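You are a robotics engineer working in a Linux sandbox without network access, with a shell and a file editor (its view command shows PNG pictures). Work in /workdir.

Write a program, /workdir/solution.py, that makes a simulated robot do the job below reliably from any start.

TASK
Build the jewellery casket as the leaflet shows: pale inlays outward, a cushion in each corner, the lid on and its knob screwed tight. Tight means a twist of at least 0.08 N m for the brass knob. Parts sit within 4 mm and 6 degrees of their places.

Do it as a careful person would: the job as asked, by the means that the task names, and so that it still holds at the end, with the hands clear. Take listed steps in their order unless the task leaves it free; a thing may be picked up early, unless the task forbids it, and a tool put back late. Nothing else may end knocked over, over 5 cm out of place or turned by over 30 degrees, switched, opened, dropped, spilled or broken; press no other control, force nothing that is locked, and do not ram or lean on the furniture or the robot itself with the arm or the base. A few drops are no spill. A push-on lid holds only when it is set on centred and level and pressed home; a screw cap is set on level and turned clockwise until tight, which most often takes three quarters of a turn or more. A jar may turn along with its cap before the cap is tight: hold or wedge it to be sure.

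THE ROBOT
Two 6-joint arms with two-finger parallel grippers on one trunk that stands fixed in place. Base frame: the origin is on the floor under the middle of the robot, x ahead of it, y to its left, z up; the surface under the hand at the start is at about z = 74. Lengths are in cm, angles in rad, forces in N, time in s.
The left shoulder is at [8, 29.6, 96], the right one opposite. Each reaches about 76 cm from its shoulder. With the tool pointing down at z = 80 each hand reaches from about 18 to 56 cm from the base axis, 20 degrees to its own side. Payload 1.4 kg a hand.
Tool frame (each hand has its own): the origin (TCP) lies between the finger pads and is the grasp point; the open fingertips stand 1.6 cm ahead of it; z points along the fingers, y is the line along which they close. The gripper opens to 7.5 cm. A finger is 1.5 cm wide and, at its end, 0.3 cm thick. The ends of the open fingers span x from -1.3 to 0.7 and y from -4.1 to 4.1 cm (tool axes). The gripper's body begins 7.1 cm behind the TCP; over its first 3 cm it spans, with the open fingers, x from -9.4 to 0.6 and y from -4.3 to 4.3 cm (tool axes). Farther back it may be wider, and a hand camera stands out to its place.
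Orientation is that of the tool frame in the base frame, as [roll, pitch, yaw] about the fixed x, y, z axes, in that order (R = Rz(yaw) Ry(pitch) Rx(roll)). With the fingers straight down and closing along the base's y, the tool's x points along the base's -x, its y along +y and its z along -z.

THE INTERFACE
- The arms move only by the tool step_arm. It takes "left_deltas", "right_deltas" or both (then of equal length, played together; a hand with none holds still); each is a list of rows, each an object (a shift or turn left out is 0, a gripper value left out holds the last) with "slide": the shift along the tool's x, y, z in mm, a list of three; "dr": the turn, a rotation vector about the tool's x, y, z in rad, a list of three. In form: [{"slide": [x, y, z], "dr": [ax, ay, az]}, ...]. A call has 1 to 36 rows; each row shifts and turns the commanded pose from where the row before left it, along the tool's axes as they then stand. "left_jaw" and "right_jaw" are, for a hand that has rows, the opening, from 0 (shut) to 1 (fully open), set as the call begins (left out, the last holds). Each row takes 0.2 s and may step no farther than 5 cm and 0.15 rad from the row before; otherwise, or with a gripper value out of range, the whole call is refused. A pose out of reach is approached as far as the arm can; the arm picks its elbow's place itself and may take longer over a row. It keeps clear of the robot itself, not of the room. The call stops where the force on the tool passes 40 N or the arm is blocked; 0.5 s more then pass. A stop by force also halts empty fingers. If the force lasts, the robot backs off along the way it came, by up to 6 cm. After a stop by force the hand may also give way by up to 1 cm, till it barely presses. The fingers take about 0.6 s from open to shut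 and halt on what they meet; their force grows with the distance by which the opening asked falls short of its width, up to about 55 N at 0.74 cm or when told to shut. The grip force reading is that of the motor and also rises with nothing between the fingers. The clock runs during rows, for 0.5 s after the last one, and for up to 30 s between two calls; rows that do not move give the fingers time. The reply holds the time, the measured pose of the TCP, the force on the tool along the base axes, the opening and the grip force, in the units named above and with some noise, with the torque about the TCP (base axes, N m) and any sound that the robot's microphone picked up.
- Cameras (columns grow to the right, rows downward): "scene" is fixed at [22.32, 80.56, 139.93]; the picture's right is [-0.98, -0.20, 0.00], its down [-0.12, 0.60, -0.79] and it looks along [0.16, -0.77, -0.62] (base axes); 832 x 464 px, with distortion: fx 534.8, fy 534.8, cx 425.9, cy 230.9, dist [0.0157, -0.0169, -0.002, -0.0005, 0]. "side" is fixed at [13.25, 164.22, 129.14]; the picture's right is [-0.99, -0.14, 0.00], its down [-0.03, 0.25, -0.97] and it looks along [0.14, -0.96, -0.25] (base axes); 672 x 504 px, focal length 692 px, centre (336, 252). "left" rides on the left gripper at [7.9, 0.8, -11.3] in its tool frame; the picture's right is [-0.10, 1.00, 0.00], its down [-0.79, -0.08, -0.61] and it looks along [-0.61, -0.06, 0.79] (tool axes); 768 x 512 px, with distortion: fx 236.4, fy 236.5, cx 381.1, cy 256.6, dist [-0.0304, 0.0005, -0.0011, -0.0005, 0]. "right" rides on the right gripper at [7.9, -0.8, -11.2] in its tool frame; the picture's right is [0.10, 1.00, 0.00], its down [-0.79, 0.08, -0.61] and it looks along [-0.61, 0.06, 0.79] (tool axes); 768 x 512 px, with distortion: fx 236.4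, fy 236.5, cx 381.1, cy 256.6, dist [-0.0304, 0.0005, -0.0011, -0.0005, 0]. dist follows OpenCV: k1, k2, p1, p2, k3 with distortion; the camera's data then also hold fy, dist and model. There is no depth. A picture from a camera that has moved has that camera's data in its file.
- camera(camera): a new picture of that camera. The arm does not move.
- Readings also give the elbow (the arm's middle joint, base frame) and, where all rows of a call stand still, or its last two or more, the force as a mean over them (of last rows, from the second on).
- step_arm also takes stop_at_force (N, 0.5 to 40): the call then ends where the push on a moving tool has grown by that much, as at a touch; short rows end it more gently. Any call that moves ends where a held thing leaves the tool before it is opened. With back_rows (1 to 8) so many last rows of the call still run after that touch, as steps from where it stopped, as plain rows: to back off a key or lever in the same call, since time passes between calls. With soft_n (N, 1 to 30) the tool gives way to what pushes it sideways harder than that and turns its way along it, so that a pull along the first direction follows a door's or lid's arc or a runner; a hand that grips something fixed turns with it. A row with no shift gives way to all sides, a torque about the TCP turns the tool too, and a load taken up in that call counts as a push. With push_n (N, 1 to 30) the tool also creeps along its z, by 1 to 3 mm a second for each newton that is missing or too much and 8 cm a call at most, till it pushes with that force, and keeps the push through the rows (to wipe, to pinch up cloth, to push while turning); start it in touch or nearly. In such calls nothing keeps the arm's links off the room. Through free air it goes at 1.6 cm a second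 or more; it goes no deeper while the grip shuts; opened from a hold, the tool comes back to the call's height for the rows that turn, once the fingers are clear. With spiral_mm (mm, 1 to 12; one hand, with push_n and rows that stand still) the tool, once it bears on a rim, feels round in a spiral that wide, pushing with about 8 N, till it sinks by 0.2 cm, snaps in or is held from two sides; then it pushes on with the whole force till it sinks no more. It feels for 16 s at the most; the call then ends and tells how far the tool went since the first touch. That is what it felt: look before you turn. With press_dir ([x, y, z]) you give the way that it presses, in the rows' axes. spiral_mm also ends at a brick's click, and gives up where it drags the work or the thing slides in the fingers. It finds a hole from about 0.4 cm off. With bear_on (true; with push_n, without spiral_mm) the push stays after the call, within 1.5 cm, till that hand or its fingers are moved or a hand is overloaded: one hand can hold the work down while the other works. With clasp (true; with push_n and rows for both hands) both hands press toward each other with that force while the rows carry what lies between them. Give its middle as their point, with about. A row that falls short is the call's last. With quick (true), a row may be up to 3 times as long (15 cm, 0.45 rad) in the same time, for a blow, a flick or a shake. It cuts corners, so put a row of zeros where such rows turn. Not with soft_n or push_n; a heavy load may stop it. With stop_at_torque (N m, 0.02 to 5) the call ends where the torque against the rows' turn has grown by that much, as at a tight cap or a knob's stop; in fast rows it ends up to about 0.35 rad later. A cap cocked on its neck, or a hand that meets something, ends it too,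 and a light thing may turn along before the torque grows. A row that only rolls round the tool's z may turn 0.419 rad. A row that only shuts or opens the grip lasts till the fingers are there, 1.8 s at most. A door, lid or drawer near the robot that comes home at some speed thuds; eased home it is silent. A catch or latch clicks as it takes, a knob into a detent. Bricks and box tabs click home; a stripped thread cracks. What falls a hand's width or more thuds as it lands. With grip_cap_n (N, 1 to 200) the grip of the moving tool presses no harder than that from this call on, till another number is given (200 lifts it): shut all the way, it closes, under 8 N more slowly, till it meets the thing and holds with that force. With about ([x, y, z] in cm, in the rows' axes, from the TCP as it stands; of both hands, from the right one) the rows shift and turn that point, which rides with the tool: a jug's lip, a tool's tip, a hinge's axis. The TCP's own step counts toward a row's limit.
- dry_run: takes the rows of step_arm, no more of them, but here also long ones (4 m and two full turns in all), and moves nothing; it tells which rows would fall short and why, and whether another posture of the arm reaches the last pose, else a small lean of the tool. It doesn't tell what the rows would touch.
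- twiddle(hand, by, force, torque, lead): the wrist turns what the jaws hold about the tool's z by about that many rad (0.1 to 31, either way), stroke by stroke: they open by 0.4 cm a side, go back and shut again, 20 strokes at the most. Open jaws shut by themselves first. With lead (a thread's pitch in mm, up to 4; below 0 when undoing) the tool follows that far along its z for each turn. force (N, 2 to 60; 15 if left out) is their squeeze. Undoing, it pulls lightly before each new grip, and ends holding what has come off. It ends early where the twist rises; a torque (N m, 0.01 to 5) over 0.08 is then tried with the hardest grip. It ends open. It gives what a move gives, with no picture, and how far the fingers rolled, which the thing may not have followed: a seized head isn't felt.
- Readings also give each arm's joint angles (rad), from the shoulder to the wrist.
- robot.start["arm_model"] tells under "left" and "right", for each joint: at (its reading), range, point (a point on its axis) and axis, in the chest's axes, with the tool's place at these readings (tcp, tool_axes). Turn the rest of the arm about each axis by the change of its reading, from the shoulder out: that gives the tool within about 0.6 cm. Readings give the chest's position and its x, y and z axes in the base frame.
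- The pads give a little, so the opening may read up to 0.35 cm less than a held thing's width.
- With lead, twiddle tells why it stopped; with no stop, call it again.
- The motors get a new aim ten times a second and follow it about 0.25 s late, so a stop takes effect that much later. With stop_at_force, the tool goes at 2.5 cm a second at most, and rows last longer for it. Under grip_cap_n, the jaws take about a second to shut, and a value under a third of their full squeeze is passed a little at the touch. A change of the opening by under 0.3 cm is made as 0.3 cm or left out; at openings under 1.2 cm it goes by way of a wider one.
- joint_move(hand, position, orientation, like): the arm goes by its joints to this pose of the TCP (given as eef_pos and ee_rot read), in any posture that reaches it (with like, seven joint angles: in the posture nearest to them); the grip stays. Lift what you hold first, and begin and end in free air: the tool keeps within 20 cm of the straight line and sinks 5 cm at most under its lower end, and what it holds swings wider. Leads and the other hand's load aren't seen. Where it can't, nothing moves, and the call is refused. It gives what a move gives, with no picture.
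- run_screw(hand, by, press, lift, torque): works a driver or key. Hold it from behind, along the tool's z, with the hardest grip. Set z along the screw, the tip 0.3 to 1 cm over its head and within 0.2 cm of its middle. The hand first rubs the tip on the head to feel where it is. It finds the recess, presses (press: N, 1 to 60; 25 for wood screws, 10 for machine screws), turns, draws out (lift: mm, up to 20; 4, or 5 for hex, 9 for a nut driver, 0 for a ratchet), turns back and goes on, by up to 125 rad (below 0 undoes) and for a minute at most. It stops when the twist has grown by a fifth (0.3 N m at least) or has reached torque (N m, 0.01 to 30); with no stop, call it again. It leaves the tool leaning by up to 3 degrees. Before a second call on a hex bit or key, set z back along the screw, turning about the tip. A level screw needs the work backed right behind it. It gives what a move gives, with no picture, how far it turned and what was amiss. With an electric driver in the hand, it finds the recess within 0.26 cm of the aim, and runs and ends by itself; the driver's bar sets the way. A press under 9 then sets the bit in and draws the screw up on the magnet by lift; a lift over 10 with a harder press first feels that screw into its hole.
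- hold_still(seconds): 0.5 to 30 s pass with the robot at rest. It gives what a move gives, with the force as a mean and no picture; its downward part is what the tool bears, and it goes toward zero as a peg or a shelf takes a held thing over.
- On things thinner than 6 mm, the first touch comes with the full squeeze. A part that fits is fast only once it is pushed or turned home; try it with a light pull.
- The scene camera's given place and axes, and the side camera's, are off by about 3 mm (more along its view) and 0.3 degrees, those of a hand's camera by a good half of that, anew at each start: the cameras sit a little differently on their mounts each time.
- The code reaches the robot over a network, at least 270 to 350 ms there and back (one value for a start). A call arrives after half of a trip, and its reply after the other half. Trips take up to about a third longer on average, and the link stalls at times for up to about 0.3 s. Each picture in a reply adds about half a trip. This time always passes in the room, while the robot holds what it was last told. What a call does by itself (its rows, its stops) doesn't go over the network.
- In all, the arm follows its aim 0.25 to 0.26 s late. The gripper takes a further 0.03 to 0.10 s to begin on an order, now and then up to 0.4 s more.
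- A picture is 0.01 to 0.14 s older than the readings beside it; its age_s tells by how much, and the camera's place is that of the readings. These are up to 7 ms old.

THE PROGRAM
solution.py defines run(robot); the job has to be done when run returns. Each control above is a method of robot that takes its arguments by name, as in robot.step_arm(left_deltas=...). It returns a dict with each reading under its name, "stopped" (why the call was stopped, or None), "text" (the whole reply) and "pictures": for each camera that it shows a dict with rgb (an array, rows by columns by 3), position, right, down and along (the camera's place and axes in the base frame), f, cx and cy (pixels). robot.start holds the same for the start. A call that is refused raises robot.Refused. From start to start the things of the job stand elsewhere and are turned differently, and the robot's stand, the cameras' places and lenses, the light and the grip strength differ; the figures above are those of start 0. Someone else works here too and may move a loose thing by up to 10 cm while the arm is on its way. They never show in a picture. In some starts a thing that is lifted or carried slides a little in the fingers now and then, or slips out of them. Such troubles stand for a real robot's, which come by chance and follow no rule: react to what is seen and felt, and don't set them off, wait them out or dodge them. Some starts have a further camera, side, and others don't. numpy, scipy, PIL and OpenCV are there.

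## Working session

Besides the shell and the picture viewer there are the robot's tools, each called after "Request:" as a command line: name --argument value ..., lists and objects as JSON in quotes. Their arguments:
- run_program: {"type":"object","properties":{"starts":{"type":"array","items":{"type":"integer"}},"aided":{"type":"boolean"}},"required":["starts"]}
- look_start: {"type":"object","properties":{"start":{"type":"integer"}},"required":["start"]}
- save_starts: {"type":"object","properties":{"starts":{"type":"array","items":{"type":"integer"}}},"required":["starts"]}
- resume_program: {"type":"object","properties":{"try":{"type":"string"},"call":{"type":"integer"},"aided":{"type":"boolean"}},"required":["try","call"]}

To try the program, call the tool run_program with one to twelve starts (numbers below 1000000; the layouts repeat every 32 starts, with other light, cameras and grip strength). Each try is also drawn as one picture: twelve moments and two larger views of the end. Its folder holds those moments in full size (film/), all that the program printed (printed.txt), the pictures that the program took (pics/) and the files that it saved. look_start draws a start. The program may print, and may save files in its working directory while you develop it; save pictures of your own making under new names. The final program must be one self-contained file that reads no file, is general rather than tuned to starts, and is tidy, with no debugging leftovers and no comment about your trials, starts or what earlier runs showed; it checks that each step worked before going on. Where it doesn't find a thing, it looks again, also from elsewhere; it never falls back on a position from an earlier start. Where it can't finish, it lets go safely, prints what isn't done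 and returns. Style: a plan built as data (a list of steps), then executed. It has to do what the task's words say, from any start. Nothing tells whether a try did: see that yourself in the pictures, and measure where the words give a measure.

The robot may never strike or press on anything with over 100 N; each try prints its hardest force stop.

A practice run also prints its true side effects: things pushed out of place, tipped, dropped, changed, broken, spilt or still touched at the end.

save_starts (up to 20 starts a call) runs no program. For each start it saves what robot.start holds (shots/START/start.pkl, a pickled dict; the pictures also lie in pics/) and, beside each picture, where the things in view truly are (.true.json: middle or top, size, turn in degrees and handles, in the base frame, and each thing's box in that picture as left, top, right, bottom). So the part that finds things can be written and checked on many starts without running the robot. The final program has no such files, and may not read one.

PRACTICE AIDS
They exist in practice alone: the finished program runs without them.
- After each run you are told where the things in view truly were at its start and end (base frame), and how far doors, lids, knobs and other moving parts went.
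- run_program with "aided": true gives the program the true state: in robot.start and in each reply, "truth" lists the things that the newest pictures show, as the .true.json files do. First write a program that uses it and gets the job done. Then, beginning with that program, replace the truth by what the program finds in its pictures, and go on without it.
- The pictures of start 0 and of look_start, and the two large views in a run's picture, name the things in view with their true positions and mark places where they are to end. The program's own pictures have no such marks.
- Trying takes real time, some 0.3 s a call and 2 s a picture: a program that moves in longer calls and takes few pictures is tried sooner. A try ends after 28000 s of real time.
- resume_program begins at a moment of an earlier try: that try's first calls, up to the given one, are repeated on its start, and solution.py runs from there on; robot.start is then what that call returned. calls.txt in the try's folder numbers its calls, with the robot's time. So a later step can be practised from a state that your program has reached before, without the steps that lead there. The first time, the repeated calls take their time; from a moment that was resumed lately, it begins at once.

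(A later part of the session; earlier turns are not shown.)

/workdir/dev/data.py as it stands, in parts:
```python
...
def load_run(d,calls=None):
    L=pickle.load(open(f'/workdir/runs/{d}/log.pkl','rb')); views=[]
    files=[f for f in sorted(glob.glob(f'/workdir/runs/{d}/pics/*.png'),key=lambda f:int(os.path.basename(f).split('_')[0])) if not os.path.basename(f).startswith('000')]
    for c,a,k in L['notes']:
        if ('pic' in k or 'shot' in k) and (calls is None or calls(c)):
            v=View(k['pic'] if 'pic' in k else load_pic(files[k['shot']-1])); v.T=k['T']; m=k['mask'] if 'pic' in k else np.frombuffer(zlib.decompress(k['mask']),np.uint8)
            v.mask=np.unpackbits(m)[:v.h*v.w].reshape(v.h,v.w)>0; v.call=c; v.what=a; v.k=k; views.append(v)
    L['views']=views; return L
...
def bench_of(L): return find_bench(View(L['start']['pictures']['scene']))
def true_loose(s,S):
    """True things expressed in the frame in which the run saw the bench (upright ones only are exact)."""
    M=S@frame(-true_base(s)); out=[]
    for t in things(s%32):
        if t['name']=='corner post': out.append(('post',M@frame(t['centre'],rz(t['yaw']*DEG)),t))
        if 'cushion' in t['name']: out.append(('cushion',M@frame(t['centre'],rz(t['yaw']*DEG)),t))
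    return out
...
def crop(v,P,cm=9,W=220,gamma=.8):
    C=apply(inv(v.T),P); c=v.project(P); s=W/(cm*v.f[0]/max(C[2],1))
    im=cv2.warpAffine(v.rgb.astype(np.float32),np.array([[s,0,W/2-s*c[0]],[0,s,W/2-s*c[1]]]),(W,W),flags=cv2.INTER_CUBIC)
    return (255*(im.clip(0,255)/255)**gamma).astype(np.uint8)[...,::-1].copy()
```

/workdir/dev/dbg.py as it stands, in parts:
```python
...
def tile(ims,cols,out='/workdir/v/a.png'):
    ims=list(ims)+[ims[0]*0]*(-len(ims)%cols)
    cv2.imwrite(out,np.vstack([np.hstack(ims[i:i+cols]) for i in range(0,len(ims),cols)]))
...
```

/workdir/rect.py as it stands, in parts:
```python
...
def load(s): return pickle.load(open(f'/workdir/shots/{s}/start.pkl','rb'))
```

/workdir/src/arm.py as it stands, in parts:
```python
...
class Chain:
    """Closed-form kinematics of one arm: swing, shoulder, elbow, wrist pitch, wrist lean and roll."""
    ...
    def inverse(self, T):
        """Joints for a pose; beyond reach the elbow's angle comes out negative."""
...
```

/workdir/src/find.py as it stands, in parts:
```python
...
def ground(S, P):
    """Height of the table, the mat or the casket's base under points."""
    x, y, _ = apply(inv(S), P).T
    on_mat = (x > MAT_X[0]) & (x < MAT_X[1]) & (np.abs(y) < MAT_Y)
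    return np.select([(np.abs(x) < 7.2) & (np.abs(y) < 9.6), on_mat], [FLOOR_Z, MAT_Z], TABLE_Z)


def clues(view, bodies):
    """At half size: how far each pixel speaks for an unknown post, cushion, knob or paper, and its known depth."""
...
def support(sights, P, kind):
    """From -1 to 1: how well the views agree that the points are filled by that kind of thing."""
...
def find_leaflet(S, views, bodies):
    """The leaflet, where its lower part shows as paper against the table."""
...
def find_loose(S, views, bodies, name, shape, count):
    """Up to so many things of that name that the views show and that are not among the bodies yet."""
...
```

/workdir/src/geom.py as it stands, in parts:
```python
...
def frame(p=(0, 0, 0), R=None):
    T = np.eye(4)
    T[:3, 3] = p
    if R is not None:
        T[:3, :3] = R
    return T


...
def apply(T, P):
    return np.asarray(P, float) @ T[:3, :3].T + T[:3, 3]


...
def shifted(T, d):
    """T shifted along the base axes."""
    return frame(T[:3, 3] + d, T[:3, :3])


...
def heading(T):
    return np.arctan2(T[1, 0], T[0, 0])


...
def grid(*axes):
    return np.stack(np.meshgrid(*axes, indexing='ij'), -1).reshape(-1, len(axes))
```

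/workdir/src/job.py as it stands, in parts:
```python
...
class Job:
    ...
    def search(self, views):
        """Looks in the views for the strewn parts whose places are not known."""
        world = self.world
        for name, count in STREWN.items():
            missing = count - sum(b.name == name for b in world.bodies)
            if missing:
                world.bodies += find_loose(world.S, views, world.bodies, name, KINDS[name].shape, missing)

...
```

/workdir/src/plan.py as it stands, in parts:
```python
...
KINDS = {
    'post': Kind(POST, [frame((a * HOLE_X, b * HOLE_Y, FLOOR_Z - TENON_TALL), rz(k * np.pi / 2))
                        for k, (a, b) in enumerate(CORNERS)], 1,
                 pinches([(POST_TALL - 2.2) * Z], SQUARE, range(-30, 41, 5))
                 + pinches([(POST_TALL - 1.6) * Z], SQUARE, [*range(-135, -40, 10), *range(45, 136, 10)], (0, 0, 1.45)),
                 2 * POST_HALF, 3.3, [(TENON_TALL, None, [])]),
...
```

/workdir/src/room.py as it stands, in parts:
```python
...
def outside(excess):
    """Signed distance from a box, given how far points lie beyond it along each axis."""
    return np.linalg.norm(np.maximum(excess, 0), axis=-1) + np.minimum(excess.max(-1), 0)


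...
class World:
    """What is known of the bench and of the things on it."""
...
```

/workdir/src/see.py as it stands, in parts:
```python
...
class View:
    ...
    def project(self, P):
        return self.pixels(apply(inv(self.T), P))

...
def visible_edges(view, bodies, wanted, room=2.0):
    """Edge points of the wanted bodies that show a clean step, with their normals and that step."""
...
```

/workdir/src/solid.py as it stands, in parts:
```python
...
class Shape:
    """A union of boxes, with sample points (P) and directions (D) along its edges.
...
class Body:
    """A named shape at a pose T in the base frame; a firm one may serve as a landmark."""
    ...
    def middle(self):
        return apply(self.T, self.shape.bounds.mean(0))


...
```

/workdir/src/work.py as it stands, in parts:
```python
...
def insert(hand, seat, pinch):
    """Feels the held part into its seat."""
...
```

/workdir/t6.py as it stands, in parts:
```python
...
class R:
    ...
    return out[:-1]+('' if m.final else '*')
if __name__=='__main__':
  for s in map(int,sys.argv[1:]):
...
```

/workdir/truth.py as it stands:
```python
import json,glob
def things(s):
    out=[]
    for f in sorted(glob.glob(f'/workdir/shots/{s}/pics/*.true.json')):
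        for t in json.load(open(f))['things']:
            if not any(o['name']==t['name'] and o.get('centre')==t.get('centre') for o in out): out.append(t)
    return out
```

```bash
cd /workdir; cut -c1-700 runs/012_start0/notes.txt
```

```text
[1] follow right 17 q err [  1.2   -3.22 -10.51  -0.83  -4.41  -0.21] way [-1.  -1.  -0.9  1.   1.  -1. ] F [2.2 1.3 0.4]
[2] follow left 7 q err [ 1.03 -3.67  2.93  0.28  2.8   1.25] way [-1.  1.  1. -1. -1. -1.] F [-2.7  0.2  0.7]
[3] jm [ -5.34  28.22 -17.92  47.57 -16.57  30.16]
[4] follow left 7 q err [-0.97 -4.25  9.18 -4.59  4.79 -2.78] way [ 1.  1. -1.  1. -1.  1.] F [-7.   0.2 -2. ]
[5] follow left 11 q err [ 0.01  2.95  1.41 -1.83  1.36  0.99] way [-1. -1. -1.  1. -1. -1.] F [ 2.6  0.6 -2.2]
[6] follow left 7 q err [ 0.18 -1.3  -0.45  4.14 -0.55  0.01] way [-1.    1.   -1.   -1.   -0.68 -1.  ] F [-4.3  2.6 -0.4]
[7] follow left 11 q err [-2.52  2.32 -0.63 -0.81 -0.   -2.11] way [ 1. -1.  1.  1.  1.  1.] F [ 2.7 -3.   0.6]
[8] TEXT ["left hand would fall short: row 18, 19, 20, 21, 22, 23, 24, 25, 26, 27, 28, 29, 30, 31, 32, 33, 34, 35 (row 18: the arm would meet the robot's body; short by 0.5 cm and 0.0 rad; no clear posture reaches the last pose from here; it does with the tool turned by [-0.244, 0.105, -0.052] rad about the base axes)"]
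[9] TEXT ["left hand would fall short: row 32, 33, 34, 35 (row 32: the arm would meet the robot's body; short by 0.4 cm and 0.0 rad; no clear posture reaches the last pose from here; it does with the tool turned by [0.0, 0.436, -0.297] rad about the base axes)"]
[10] TEXT ["left hand would fall short: row 27, 28, 29, 30, 31, 32, 33, 34, 35 (row 27: the arm would meet the robot's body; short by 0.7 cm and 0.0 rad; no clear posture reaches the last pose from here; it does with the tool turned by [-0.244, -0.07, 0.07] rad about the base axes)"]
[11] TEXT ["left hand would fall short: row 23, 24, 25, 26, 27, 28, 29, 30, 31, 32, 33, 34, 35 (row 23: the arm would meet the robot's body; short by 0.4 cm and 0.0 rad; no clear posture reaches the last pose from here)"]
[12] TEXT ["left hand would fall short: row 16, 17, 18, 19, 20, 21, 22, 23, 24, 25, 26 (row 16: the arm would meet the robot's body; short by 0.6 cm and 0.0 rad; no clear posture reaches the last pose from here; it does with the tool turned by [0.0, 0.524, 0.07] rad about the base axes)"]
[13] TEXT ["left hand would fall short: row 26, 27, 28, 29, 30, 31, 32, 33, 34, 35 (row 26: the arm would meet the robot's body; short by 0.6 cm and 0.0 rad; no clear posture reaches the last pose from here)"]
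[14] TEXT ["left hand would fall short: row 29, 30, 31, 32, 33, 34, 35 (row 29: the arm would meet the robot's body; short by 0.5 cm and 0.0 rad; no clear posture reaches the last pose from here)"]
```

```bash
cd /workdir; cat > t8.py <<'EOF'
from t6 import *
import re
res=pickle.load(open('runs/012_start0/dry.pkl','rb')); D=[]
for Ts,t in res:
    m=re.search(r'\(row (\d+): ([^;]*); short by ([\d.]+) cm and ([\d.]+)',t)
    if m and 'body' in m[2]: k=int(m[1])-1; D.append((Ts[k],k,float(m[3]),float(m[4])))
    elif m: print(t[:200])
    else: D.append((Ts[-1],-1,0,0))
pickle.dump(D,open('v/dry.pkl','wb')); print(len(D),sum(d[1]>=0 for d in D),sum(d[1]==0 for d in D))
import matplotlib; matplotlib.use('Agg'); import matplotlib.pyplot as plt
f,ax=plt.subplots(2,3,figsize=(16,11))
for i,pt in enumerate([(8,.8,-11.2),(-4.4,0,-16.6),(-9,0,-7)]):
    for T,k,s,a in D:
        if k<=0: continue
        p=apply(shifted(T,s*X),pt); yaw=heading(frame(R=T[:3,:3]@DOWN))/DEG
        ax[0,i].scatter(p[1],p[0],c=[p[2]],vmin=84,vmax=104,cmap='jet',s=14); ax[1,i].scatter(p[0],p[2],c=[yaw],vmin=-150,vmax=150,cmap='jet',s=14)
    ax[0,i].set_title(str(pt)); ax[0,i].grid(); ax[1,i].grid()
plt.tight_layout(); plt.savefig('v/a.png',dpi=75)
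EOF
python3 t8.py | tail -5
```

```text
500 423 0Traceback (most recent call last):
  File "/workdir/t8.py", line 10, in <module>
    import matplotlib; matplotlib.use('Agg'); import matplotlib.pyplot as plt
    ^^^^^^^^^^^^^^^^^
ModuleNotFoundError: No module named 'matplotlib'
```

```bash
cd /workdir; cat >> dev/dbg.py <<'EOF'
def scatter(x,y,c,title='',W=440,H=400):
    im=np.full((H,W,3),255,np.uint8); x,y,c=map(np.array,(x,y,c)); fx=lambda v:(35+(v-x.min())/np.ptp(x)*(W-45)); fy=lambda v:(H-22-(v-y.min())/np.ptp(y)*(H-45))
    for v,f,hor in((x,fx,0),(y,fy,1)):
        st=10**np.floor(np.log10(np.ptp(v)/3)); st*=1 if np.ptp(v)/st<9 else 2 if np.ptp(v)/st<18 else 5
        for t in np.arange(np.ceil(v.min()/st)*st,v.max(),st):
            p=int(f(t)); cv2.line(im,(0,p) if hor else (p,0),(W,p) if hor else (p,H),(220,220,220)); cv2.putText(im,'%g'%round(t,4),(0,p) if hor else (p-8,H-5),0,.38,(0,0,0))
    col=cv2.applyColorMap((255*(c-c.min())/(np.ptp(c)+1e-9)).astype(np.uint8)[None],cv2.COLORMAP_JET)[0]
    for a,b,k in zip(x,y,col): cv2.circle(im,(int(fx(a)),int(fy(b))),2,k.tolist(),-1)
    cv2.putText(im,title+' c %.3g..%.3g'%(c.min(),c.max()),(5,12),0,.42,(0,0,0)); return im
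EOF
cat > t8.py <<'EOF'
from t6 import *
D=[d for d in pickle.load(open('v/dry.pkl','rb')) if d[1]>0]; ims=[]; ims2=[]
yaw=np.array([heading(frame(R=d[0][:3,:3]@DOWN))/DEG for d in D])
for i,pt in enumerate([(8,.8,-11.2),(-4.4,0,-16.6),(-9,0,-7)]):
    P=np.array([apply(shifted(T,s*X),pt) for T,k,s,a in D])
    ims.append(scatter(P[:,1],P[:,0],P[:,2],f'{pt} x over y, z')); ims2.append(scatter(P[:,0],P[:,2],abs(yaw),'z over x, |yaw|'))
tile(ims+ims2,3)
EOF
python3 t8.py
```

```text
(no output)
```

View /workdir/v/a.png

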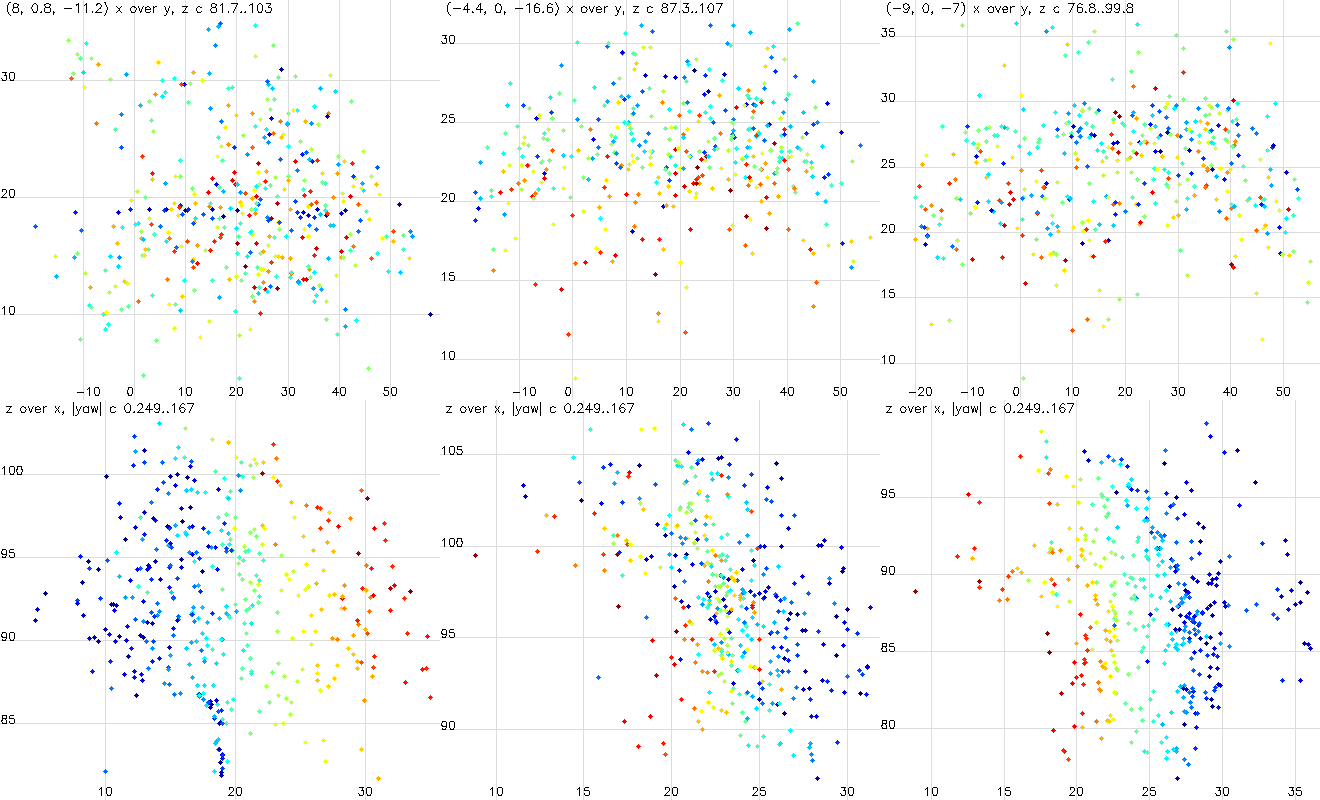

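```bash
cd /workdir; cat > t8.py <<'EOF'
from t6 import *
from scipy.optimize import least_squares
D0=pickle.load(open('v/dry.pkl','rb')); D=[d for d in D0 if d[1]>0 and d[3]<.01]; print(len(D))
Ts=np.array([shifted(T,s*X) for T,k,s,a in D]); Fs=np.array([d[0] for d in D0 if d[1]<0])
ch=Chain(R(0).start['arm_model']['left'],np.array([0,0,96.]))
def parts(x,Ts):
    a,b,r,top,lo=x[:5]; S=x[5:].reshape(-1,4); out=[]
    for s in S:
        for side in((1,) if abs(s[1])<1e-9 else (1,-1)):
            P=Ts[:,:3,:3]@(s[:3]*(1,side,1))+Ts[:,:3,3]
            out.append(outside(np.stack([P[:,0]-a,np.abs(P[:,1])-46,np.maximum(P[:,2]-b,lo-P[:,2])],1))-s[3])
            out.append(outside(np.stack([np.hypot(P[:,0]-6,P[:,1]-30)-r,P[:,2]-top],1))-s[3])
    return np.array(out)
x0=np.r_[17,85,4,100,70, 7.9,.8,-11.2,2, 0,3.8,1,.5, -8,4,-7,1.5, 0,4,-7,1.5, -2,4.5,-2,1]
f=lambda x: np.r_[parts(x,Ts).min(0),np.minimum(parts(x,Fs).min(0),0),.05*(x-x0)]
x=least_squares(f,x0,loss='soft_l1',f_scale=.2).x; print(x[:5]); print(x[5:].reshape(-1,4)); p=parts(x,Ts); r=p.min(0); print(np.percentile(r,[1,5,25,50,75,95,99])); print(np.bincount(p.argmin(0)))
for i in np.argsort(-r)[:14]: print(r[i].round(1),Ts[i,:3,3],Rotation.from_matrix(Ts[i,:3,:3]@DOWN).as_euler('xyz')/DEG,ch.inverse(Ts[i]))
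EOF
python3 t8.py
```

```text
423
[ 18.423  87.735   8.212 102.855  70.   ]
[[  6.703   0.    -12.947   0.768]
 [ -0.066   3.635   0.737  -1.053]
 [ -7.948   3.906  -6.118   0.471]
 [  0.034   5.619  -5.245  -1.205]
 [ -2.286   2.758  -4.903   1.148]]
[-1.549 -0.935 -0.145  0.007  0.158  0.564  1.018]
[21 21 11 12 59  0 83  0 17  1 53  1 38  6 48  3 19  0 30]
1.3 [20.1   26.432 85.137] [0.    7.889 8.649] [-0.124 -0.043  2.205  1.113 -0.037 -0.272]
1.2 [25.8   25.247 87.955] [ -0.    -24.805   5.567] [-0.291 -0.437  2.34   0.835  0.16  -0.356]
1.1 [23.9   24.087 86.134] [  0.     -9.402 -19.283] [-0.321 -0.201  2.237  0.942 -0.003  0.016]
1.1 [ 20.7   -10.912  85.888] [   0.       7.344 -141.914] [-1.36   0.833  0.92   1.446  0.115  1.113]
1.0 [24.6   41.094 80.723] [  0.     13.042 116.479] [ 0.883  0.202  2.196  0.838 -0.207 -1.14 ]
0.9 [24.9   19.56  88.499] [  0.    -28.964 -18.657] [-0.548 -0.473  2.359  0.761  0.107 -0.195]
0.8 [22.6   16.039 80.154] [   0.     -27.507 -122.696] [-0.524  0.077  2.288  0.801 -0.48   1.623]
0.8 [21.7   23.347 85.443] [   0.      13.118 -126.306] [-0.877 -0.215  2.363  1.049  0.222  1.321]
0.8 [24.8   30.412 87.414] [  0.    -11.025   4.264] [ 0.025 -0.259  2.224  0.985  0.01  -0.049]
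0.8 [21.8   24.327 88.047] [   0.      32.261 -138.442] [-1.145 -0.218  2.413  1.13   0.535  1.221]
0.7 [21.6   22.078 84.796] [   0.       2.124 -111.956] [-0.742 -0.179  2.307  1.027  0.035  1.212]
0.7 [18.7   32.894 89.951] [  0.     -1.098 -60.814] [-0.046 -0.472  2.261  1.343 -0.016  1.016]
0.7 [19.2   31.739 89.81 ] [  0.      0.341 101.864] [ 0.464 -0.512  2.291  1.364 -0.006 -1.314]
0.7 [21.4   -0.669 84.822] [ -0.    -34.778 -72.125] [-1.074  0.085  2.133  0.325 -0.105  0.152]
```

```bash
cd /workdir; cat > t8.py <<'EOF'
from t6 import *
from scipy.optimize import least_squares
D0=pickle.load(open('v/dry.pkl','rb')); D=[d for d in D0 if d[1]>0 and d[3]<.01]
Ts=np.array([shifted(T,s*X) for T,k,s,a in D]); Fs=np.array([d[0] for d in D0 if d[1]<0])
def pts(x): return np.array([(x[4],x[5],x[6]),(x[4],-x[5],x[6]),(0,3.9,1.5),(0,-3.9,1.5),*[(a,s*b,c) for a,b,c in x[7:].reshape(-1,3) for s in(1,-1)]])
def parts(x,Ts):
    a,b,r,top=x[:4]; P=np.einsum('nij,kj->kni',Ts[:,:3,:3],pts(x))+Ts[:,:3,3]
    return np.vstack([outside(np.stack([P[...,0]-a,np.abs(P[...,1])-46,P[...,2]-b],-1)),outside(np.stack([np.hypot(P[...,0]-6,P[...,1]-30)-r,P[...,2]-top],-1))])
x0=np.r_[17,85.6,6,102, 9,2,-11.2, -9,4.5,-6, 0.5,5.5,-5, -8,3,-14, 8,1,-13]
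f=lambda x: np.r_[parts(x,Ts).min(0),np.minimum(parts(x,Fs).min(0),0),.15*(x-x0)]
x=least_squares(f,x0,loss='soft_l1',f_scale=.3).x; print(x[:4]); print(x[4:].reshape(-1,3)); p=parts(x,Ts); r=p.min(0); print(np.percentile(r,[1,5,25,50,75,95,99])); print(np.bincount(p.argmin(0),minlength=24).reshape(2,-1))
EOF
python3 t8.py
```

```text
[ 17.103  86.151   6.719 102.89 ]
[[  9.426   0.248 -11.289]
 [ -9.387   5.59   -4.334]
 [  0.007   5.742  -4.189]
 [ -8.609   1.56  -11.09 ]
 [  7.91    1.089 -15.002]]
[-1.57  -0.938 -0.216 -0.022  0.218  0.901  1.351]
[[15  9 67 92 17 56 49 65  0  3  5  3]
 [12  5  0  0  1  1  6  3  0  0  7  7]]
```

```bash
cd /workdir; cat > dev/show.py <<'EOF'
"""show.py run call[:cm] ... : crops about the body noted at these calls, with its fitted edges."""
from data import *
from plan import KINDS
def shown(L,call,cm=9,W=330,which=-1,edges=True):
    c,a,k=[n for n in L['notes'] if n[0]==call and 'pose' in n[2]][which]
    v=[v for v in L['views'] if v.k['shot']==k['of_shot']][0]; b=Body(k['name'],KINDS[k['name']].shape,k['pose']); P=b.middle()
    im=crop(v,P,cm,W,.6); C=apply(inv(v.T),P); s=W/(cm*v.f[0]/C[2]); c0=v.project(P); im2=im.copy()
    for p in v.project(visible_edges(v,[b,Body('g',Shape([box(300,300,(0,70),TABLE)]),np.eye(4))],[b],.3)[0]): cv2.circle(im2,tuple(np.round(((p-c0)*s+W/2)*16).astype(int)),14,(255,255,0),-1,cv2.LINE_AA,4)
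    cv2.putText(im,f'{call} {a[0]}',(3,14),0,.5,(255,255,255)); return im,im2
if __name__=='__main__':
    want=[[float(x) for x in a.split(':')] for a in sys.argv[2:]]; L=load_run(sys.argv[1],lambda c:any(-3<c-w[0]<=0 for w in want))
    ims=[shown(L,int(w[0]),*w[1:2]) for w in want]; out=[]
    for i in range(0,len(ims),4):
        g=ims[i:i+4]; pad=[g[0][0]*0]*(4-len(g))*(len(ims)>4); out+=[x[0] for x in g]+pad+[x[1] for x in g]+pad
    tile(out,min(4,len(ims)))
EOF
python3 dev/show.py 011_start0 22 24 26 28
```

```text
(no output)
```

View /workdir/v/a.png

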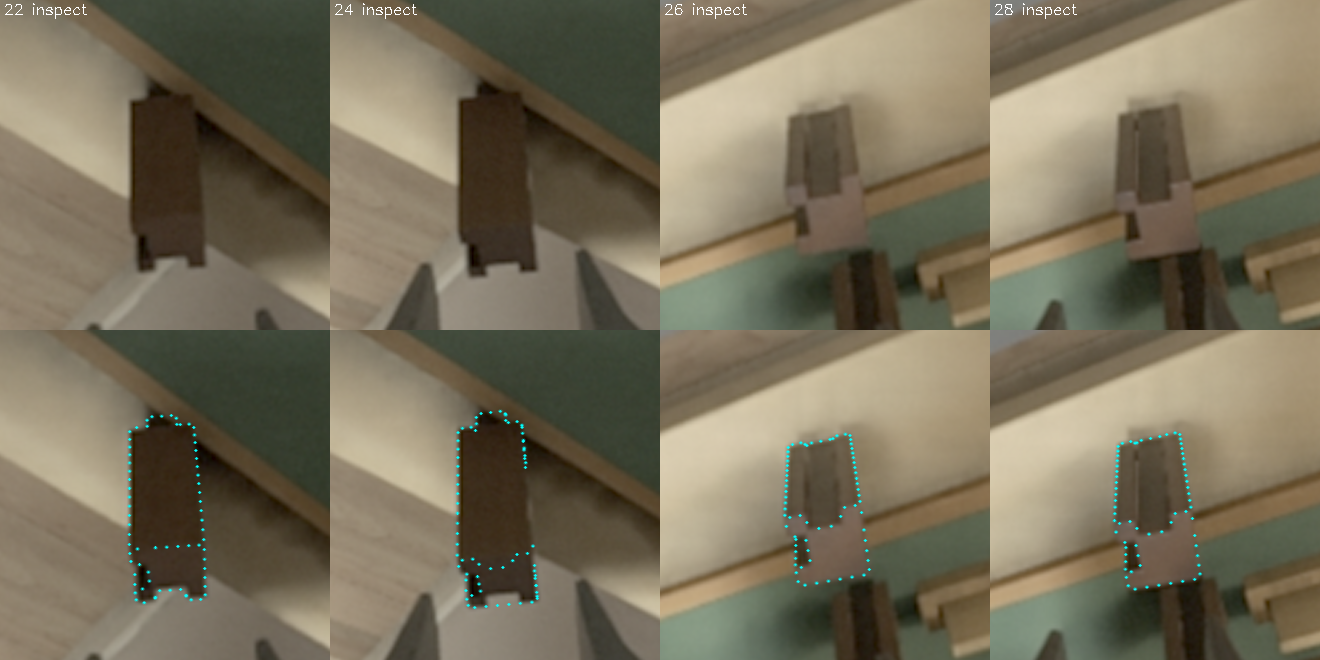

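```bash
cd /workdir; cat > t9.py <<'EOF'
import sys; sys.path.insert(0,'dev')
from data import *
ims=[]
for d in sys.argv[1:]:
    s=int(d.split('start')[1]); L=load_run(d,lambda c:c<31 if d[:3]<'011' else c<21); S=bench_of(L); W=World(S); V=L['views']
    W.bodies.append(find_leaflet(S,V,W.bodies))
    for name,shape,n in(('cushion',CUSHION,4),('knob',KNOB,1)): W.bodies+=find_loose(S,V,W.bodies,name,shape,n)
    pickle.dump([(b.name,b.T) for b in W.bodies[9:]],open(f'v/pre_{d}.pkl','wb'))
    sights=[(v,clues(v,W.bodies)) for v in V]
    xs,ys=np.arange(-26,24,.3),np.arange(-48,48,.3); P=apply(S,grid(xs,ys,(0,))); P[:,2]=ground(S,P); P=P.reshape(len(xs),len(ys),3)
    lay=[support(sights,P+h*Z,0) for h in(.8,2.2,3.6,5)]
    im=np.dstack([lay[0],(lay[1]+lay[2])/2,lay[3]]); im=cv2.resize((255*im.clip(0,1)).astype(np.uint8),None,fx=1.38,fy=1.38)
    for n,T,t in true_loose(s,S):
        if n=='post': p=apply(inv(S),T[:3,3]); cv2.circle(im,(int((p[1]+48)/.3*1.38),int((p[0]+26)/.3*1.38)),12,(0,255,255))
    cv2.putText(im,d,(3,12),0,.45,(255,255,255)); ims.append(im)
tile(ims,3)
EOF
time python3 t9.py 010_start2 010_start7 010_start14 010_start21 010_start24 010_start27 009_start6 009_start9 011_start0
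```

```text
real	3m6.546s
user	3m45.184s
sys	0m1.414s
```

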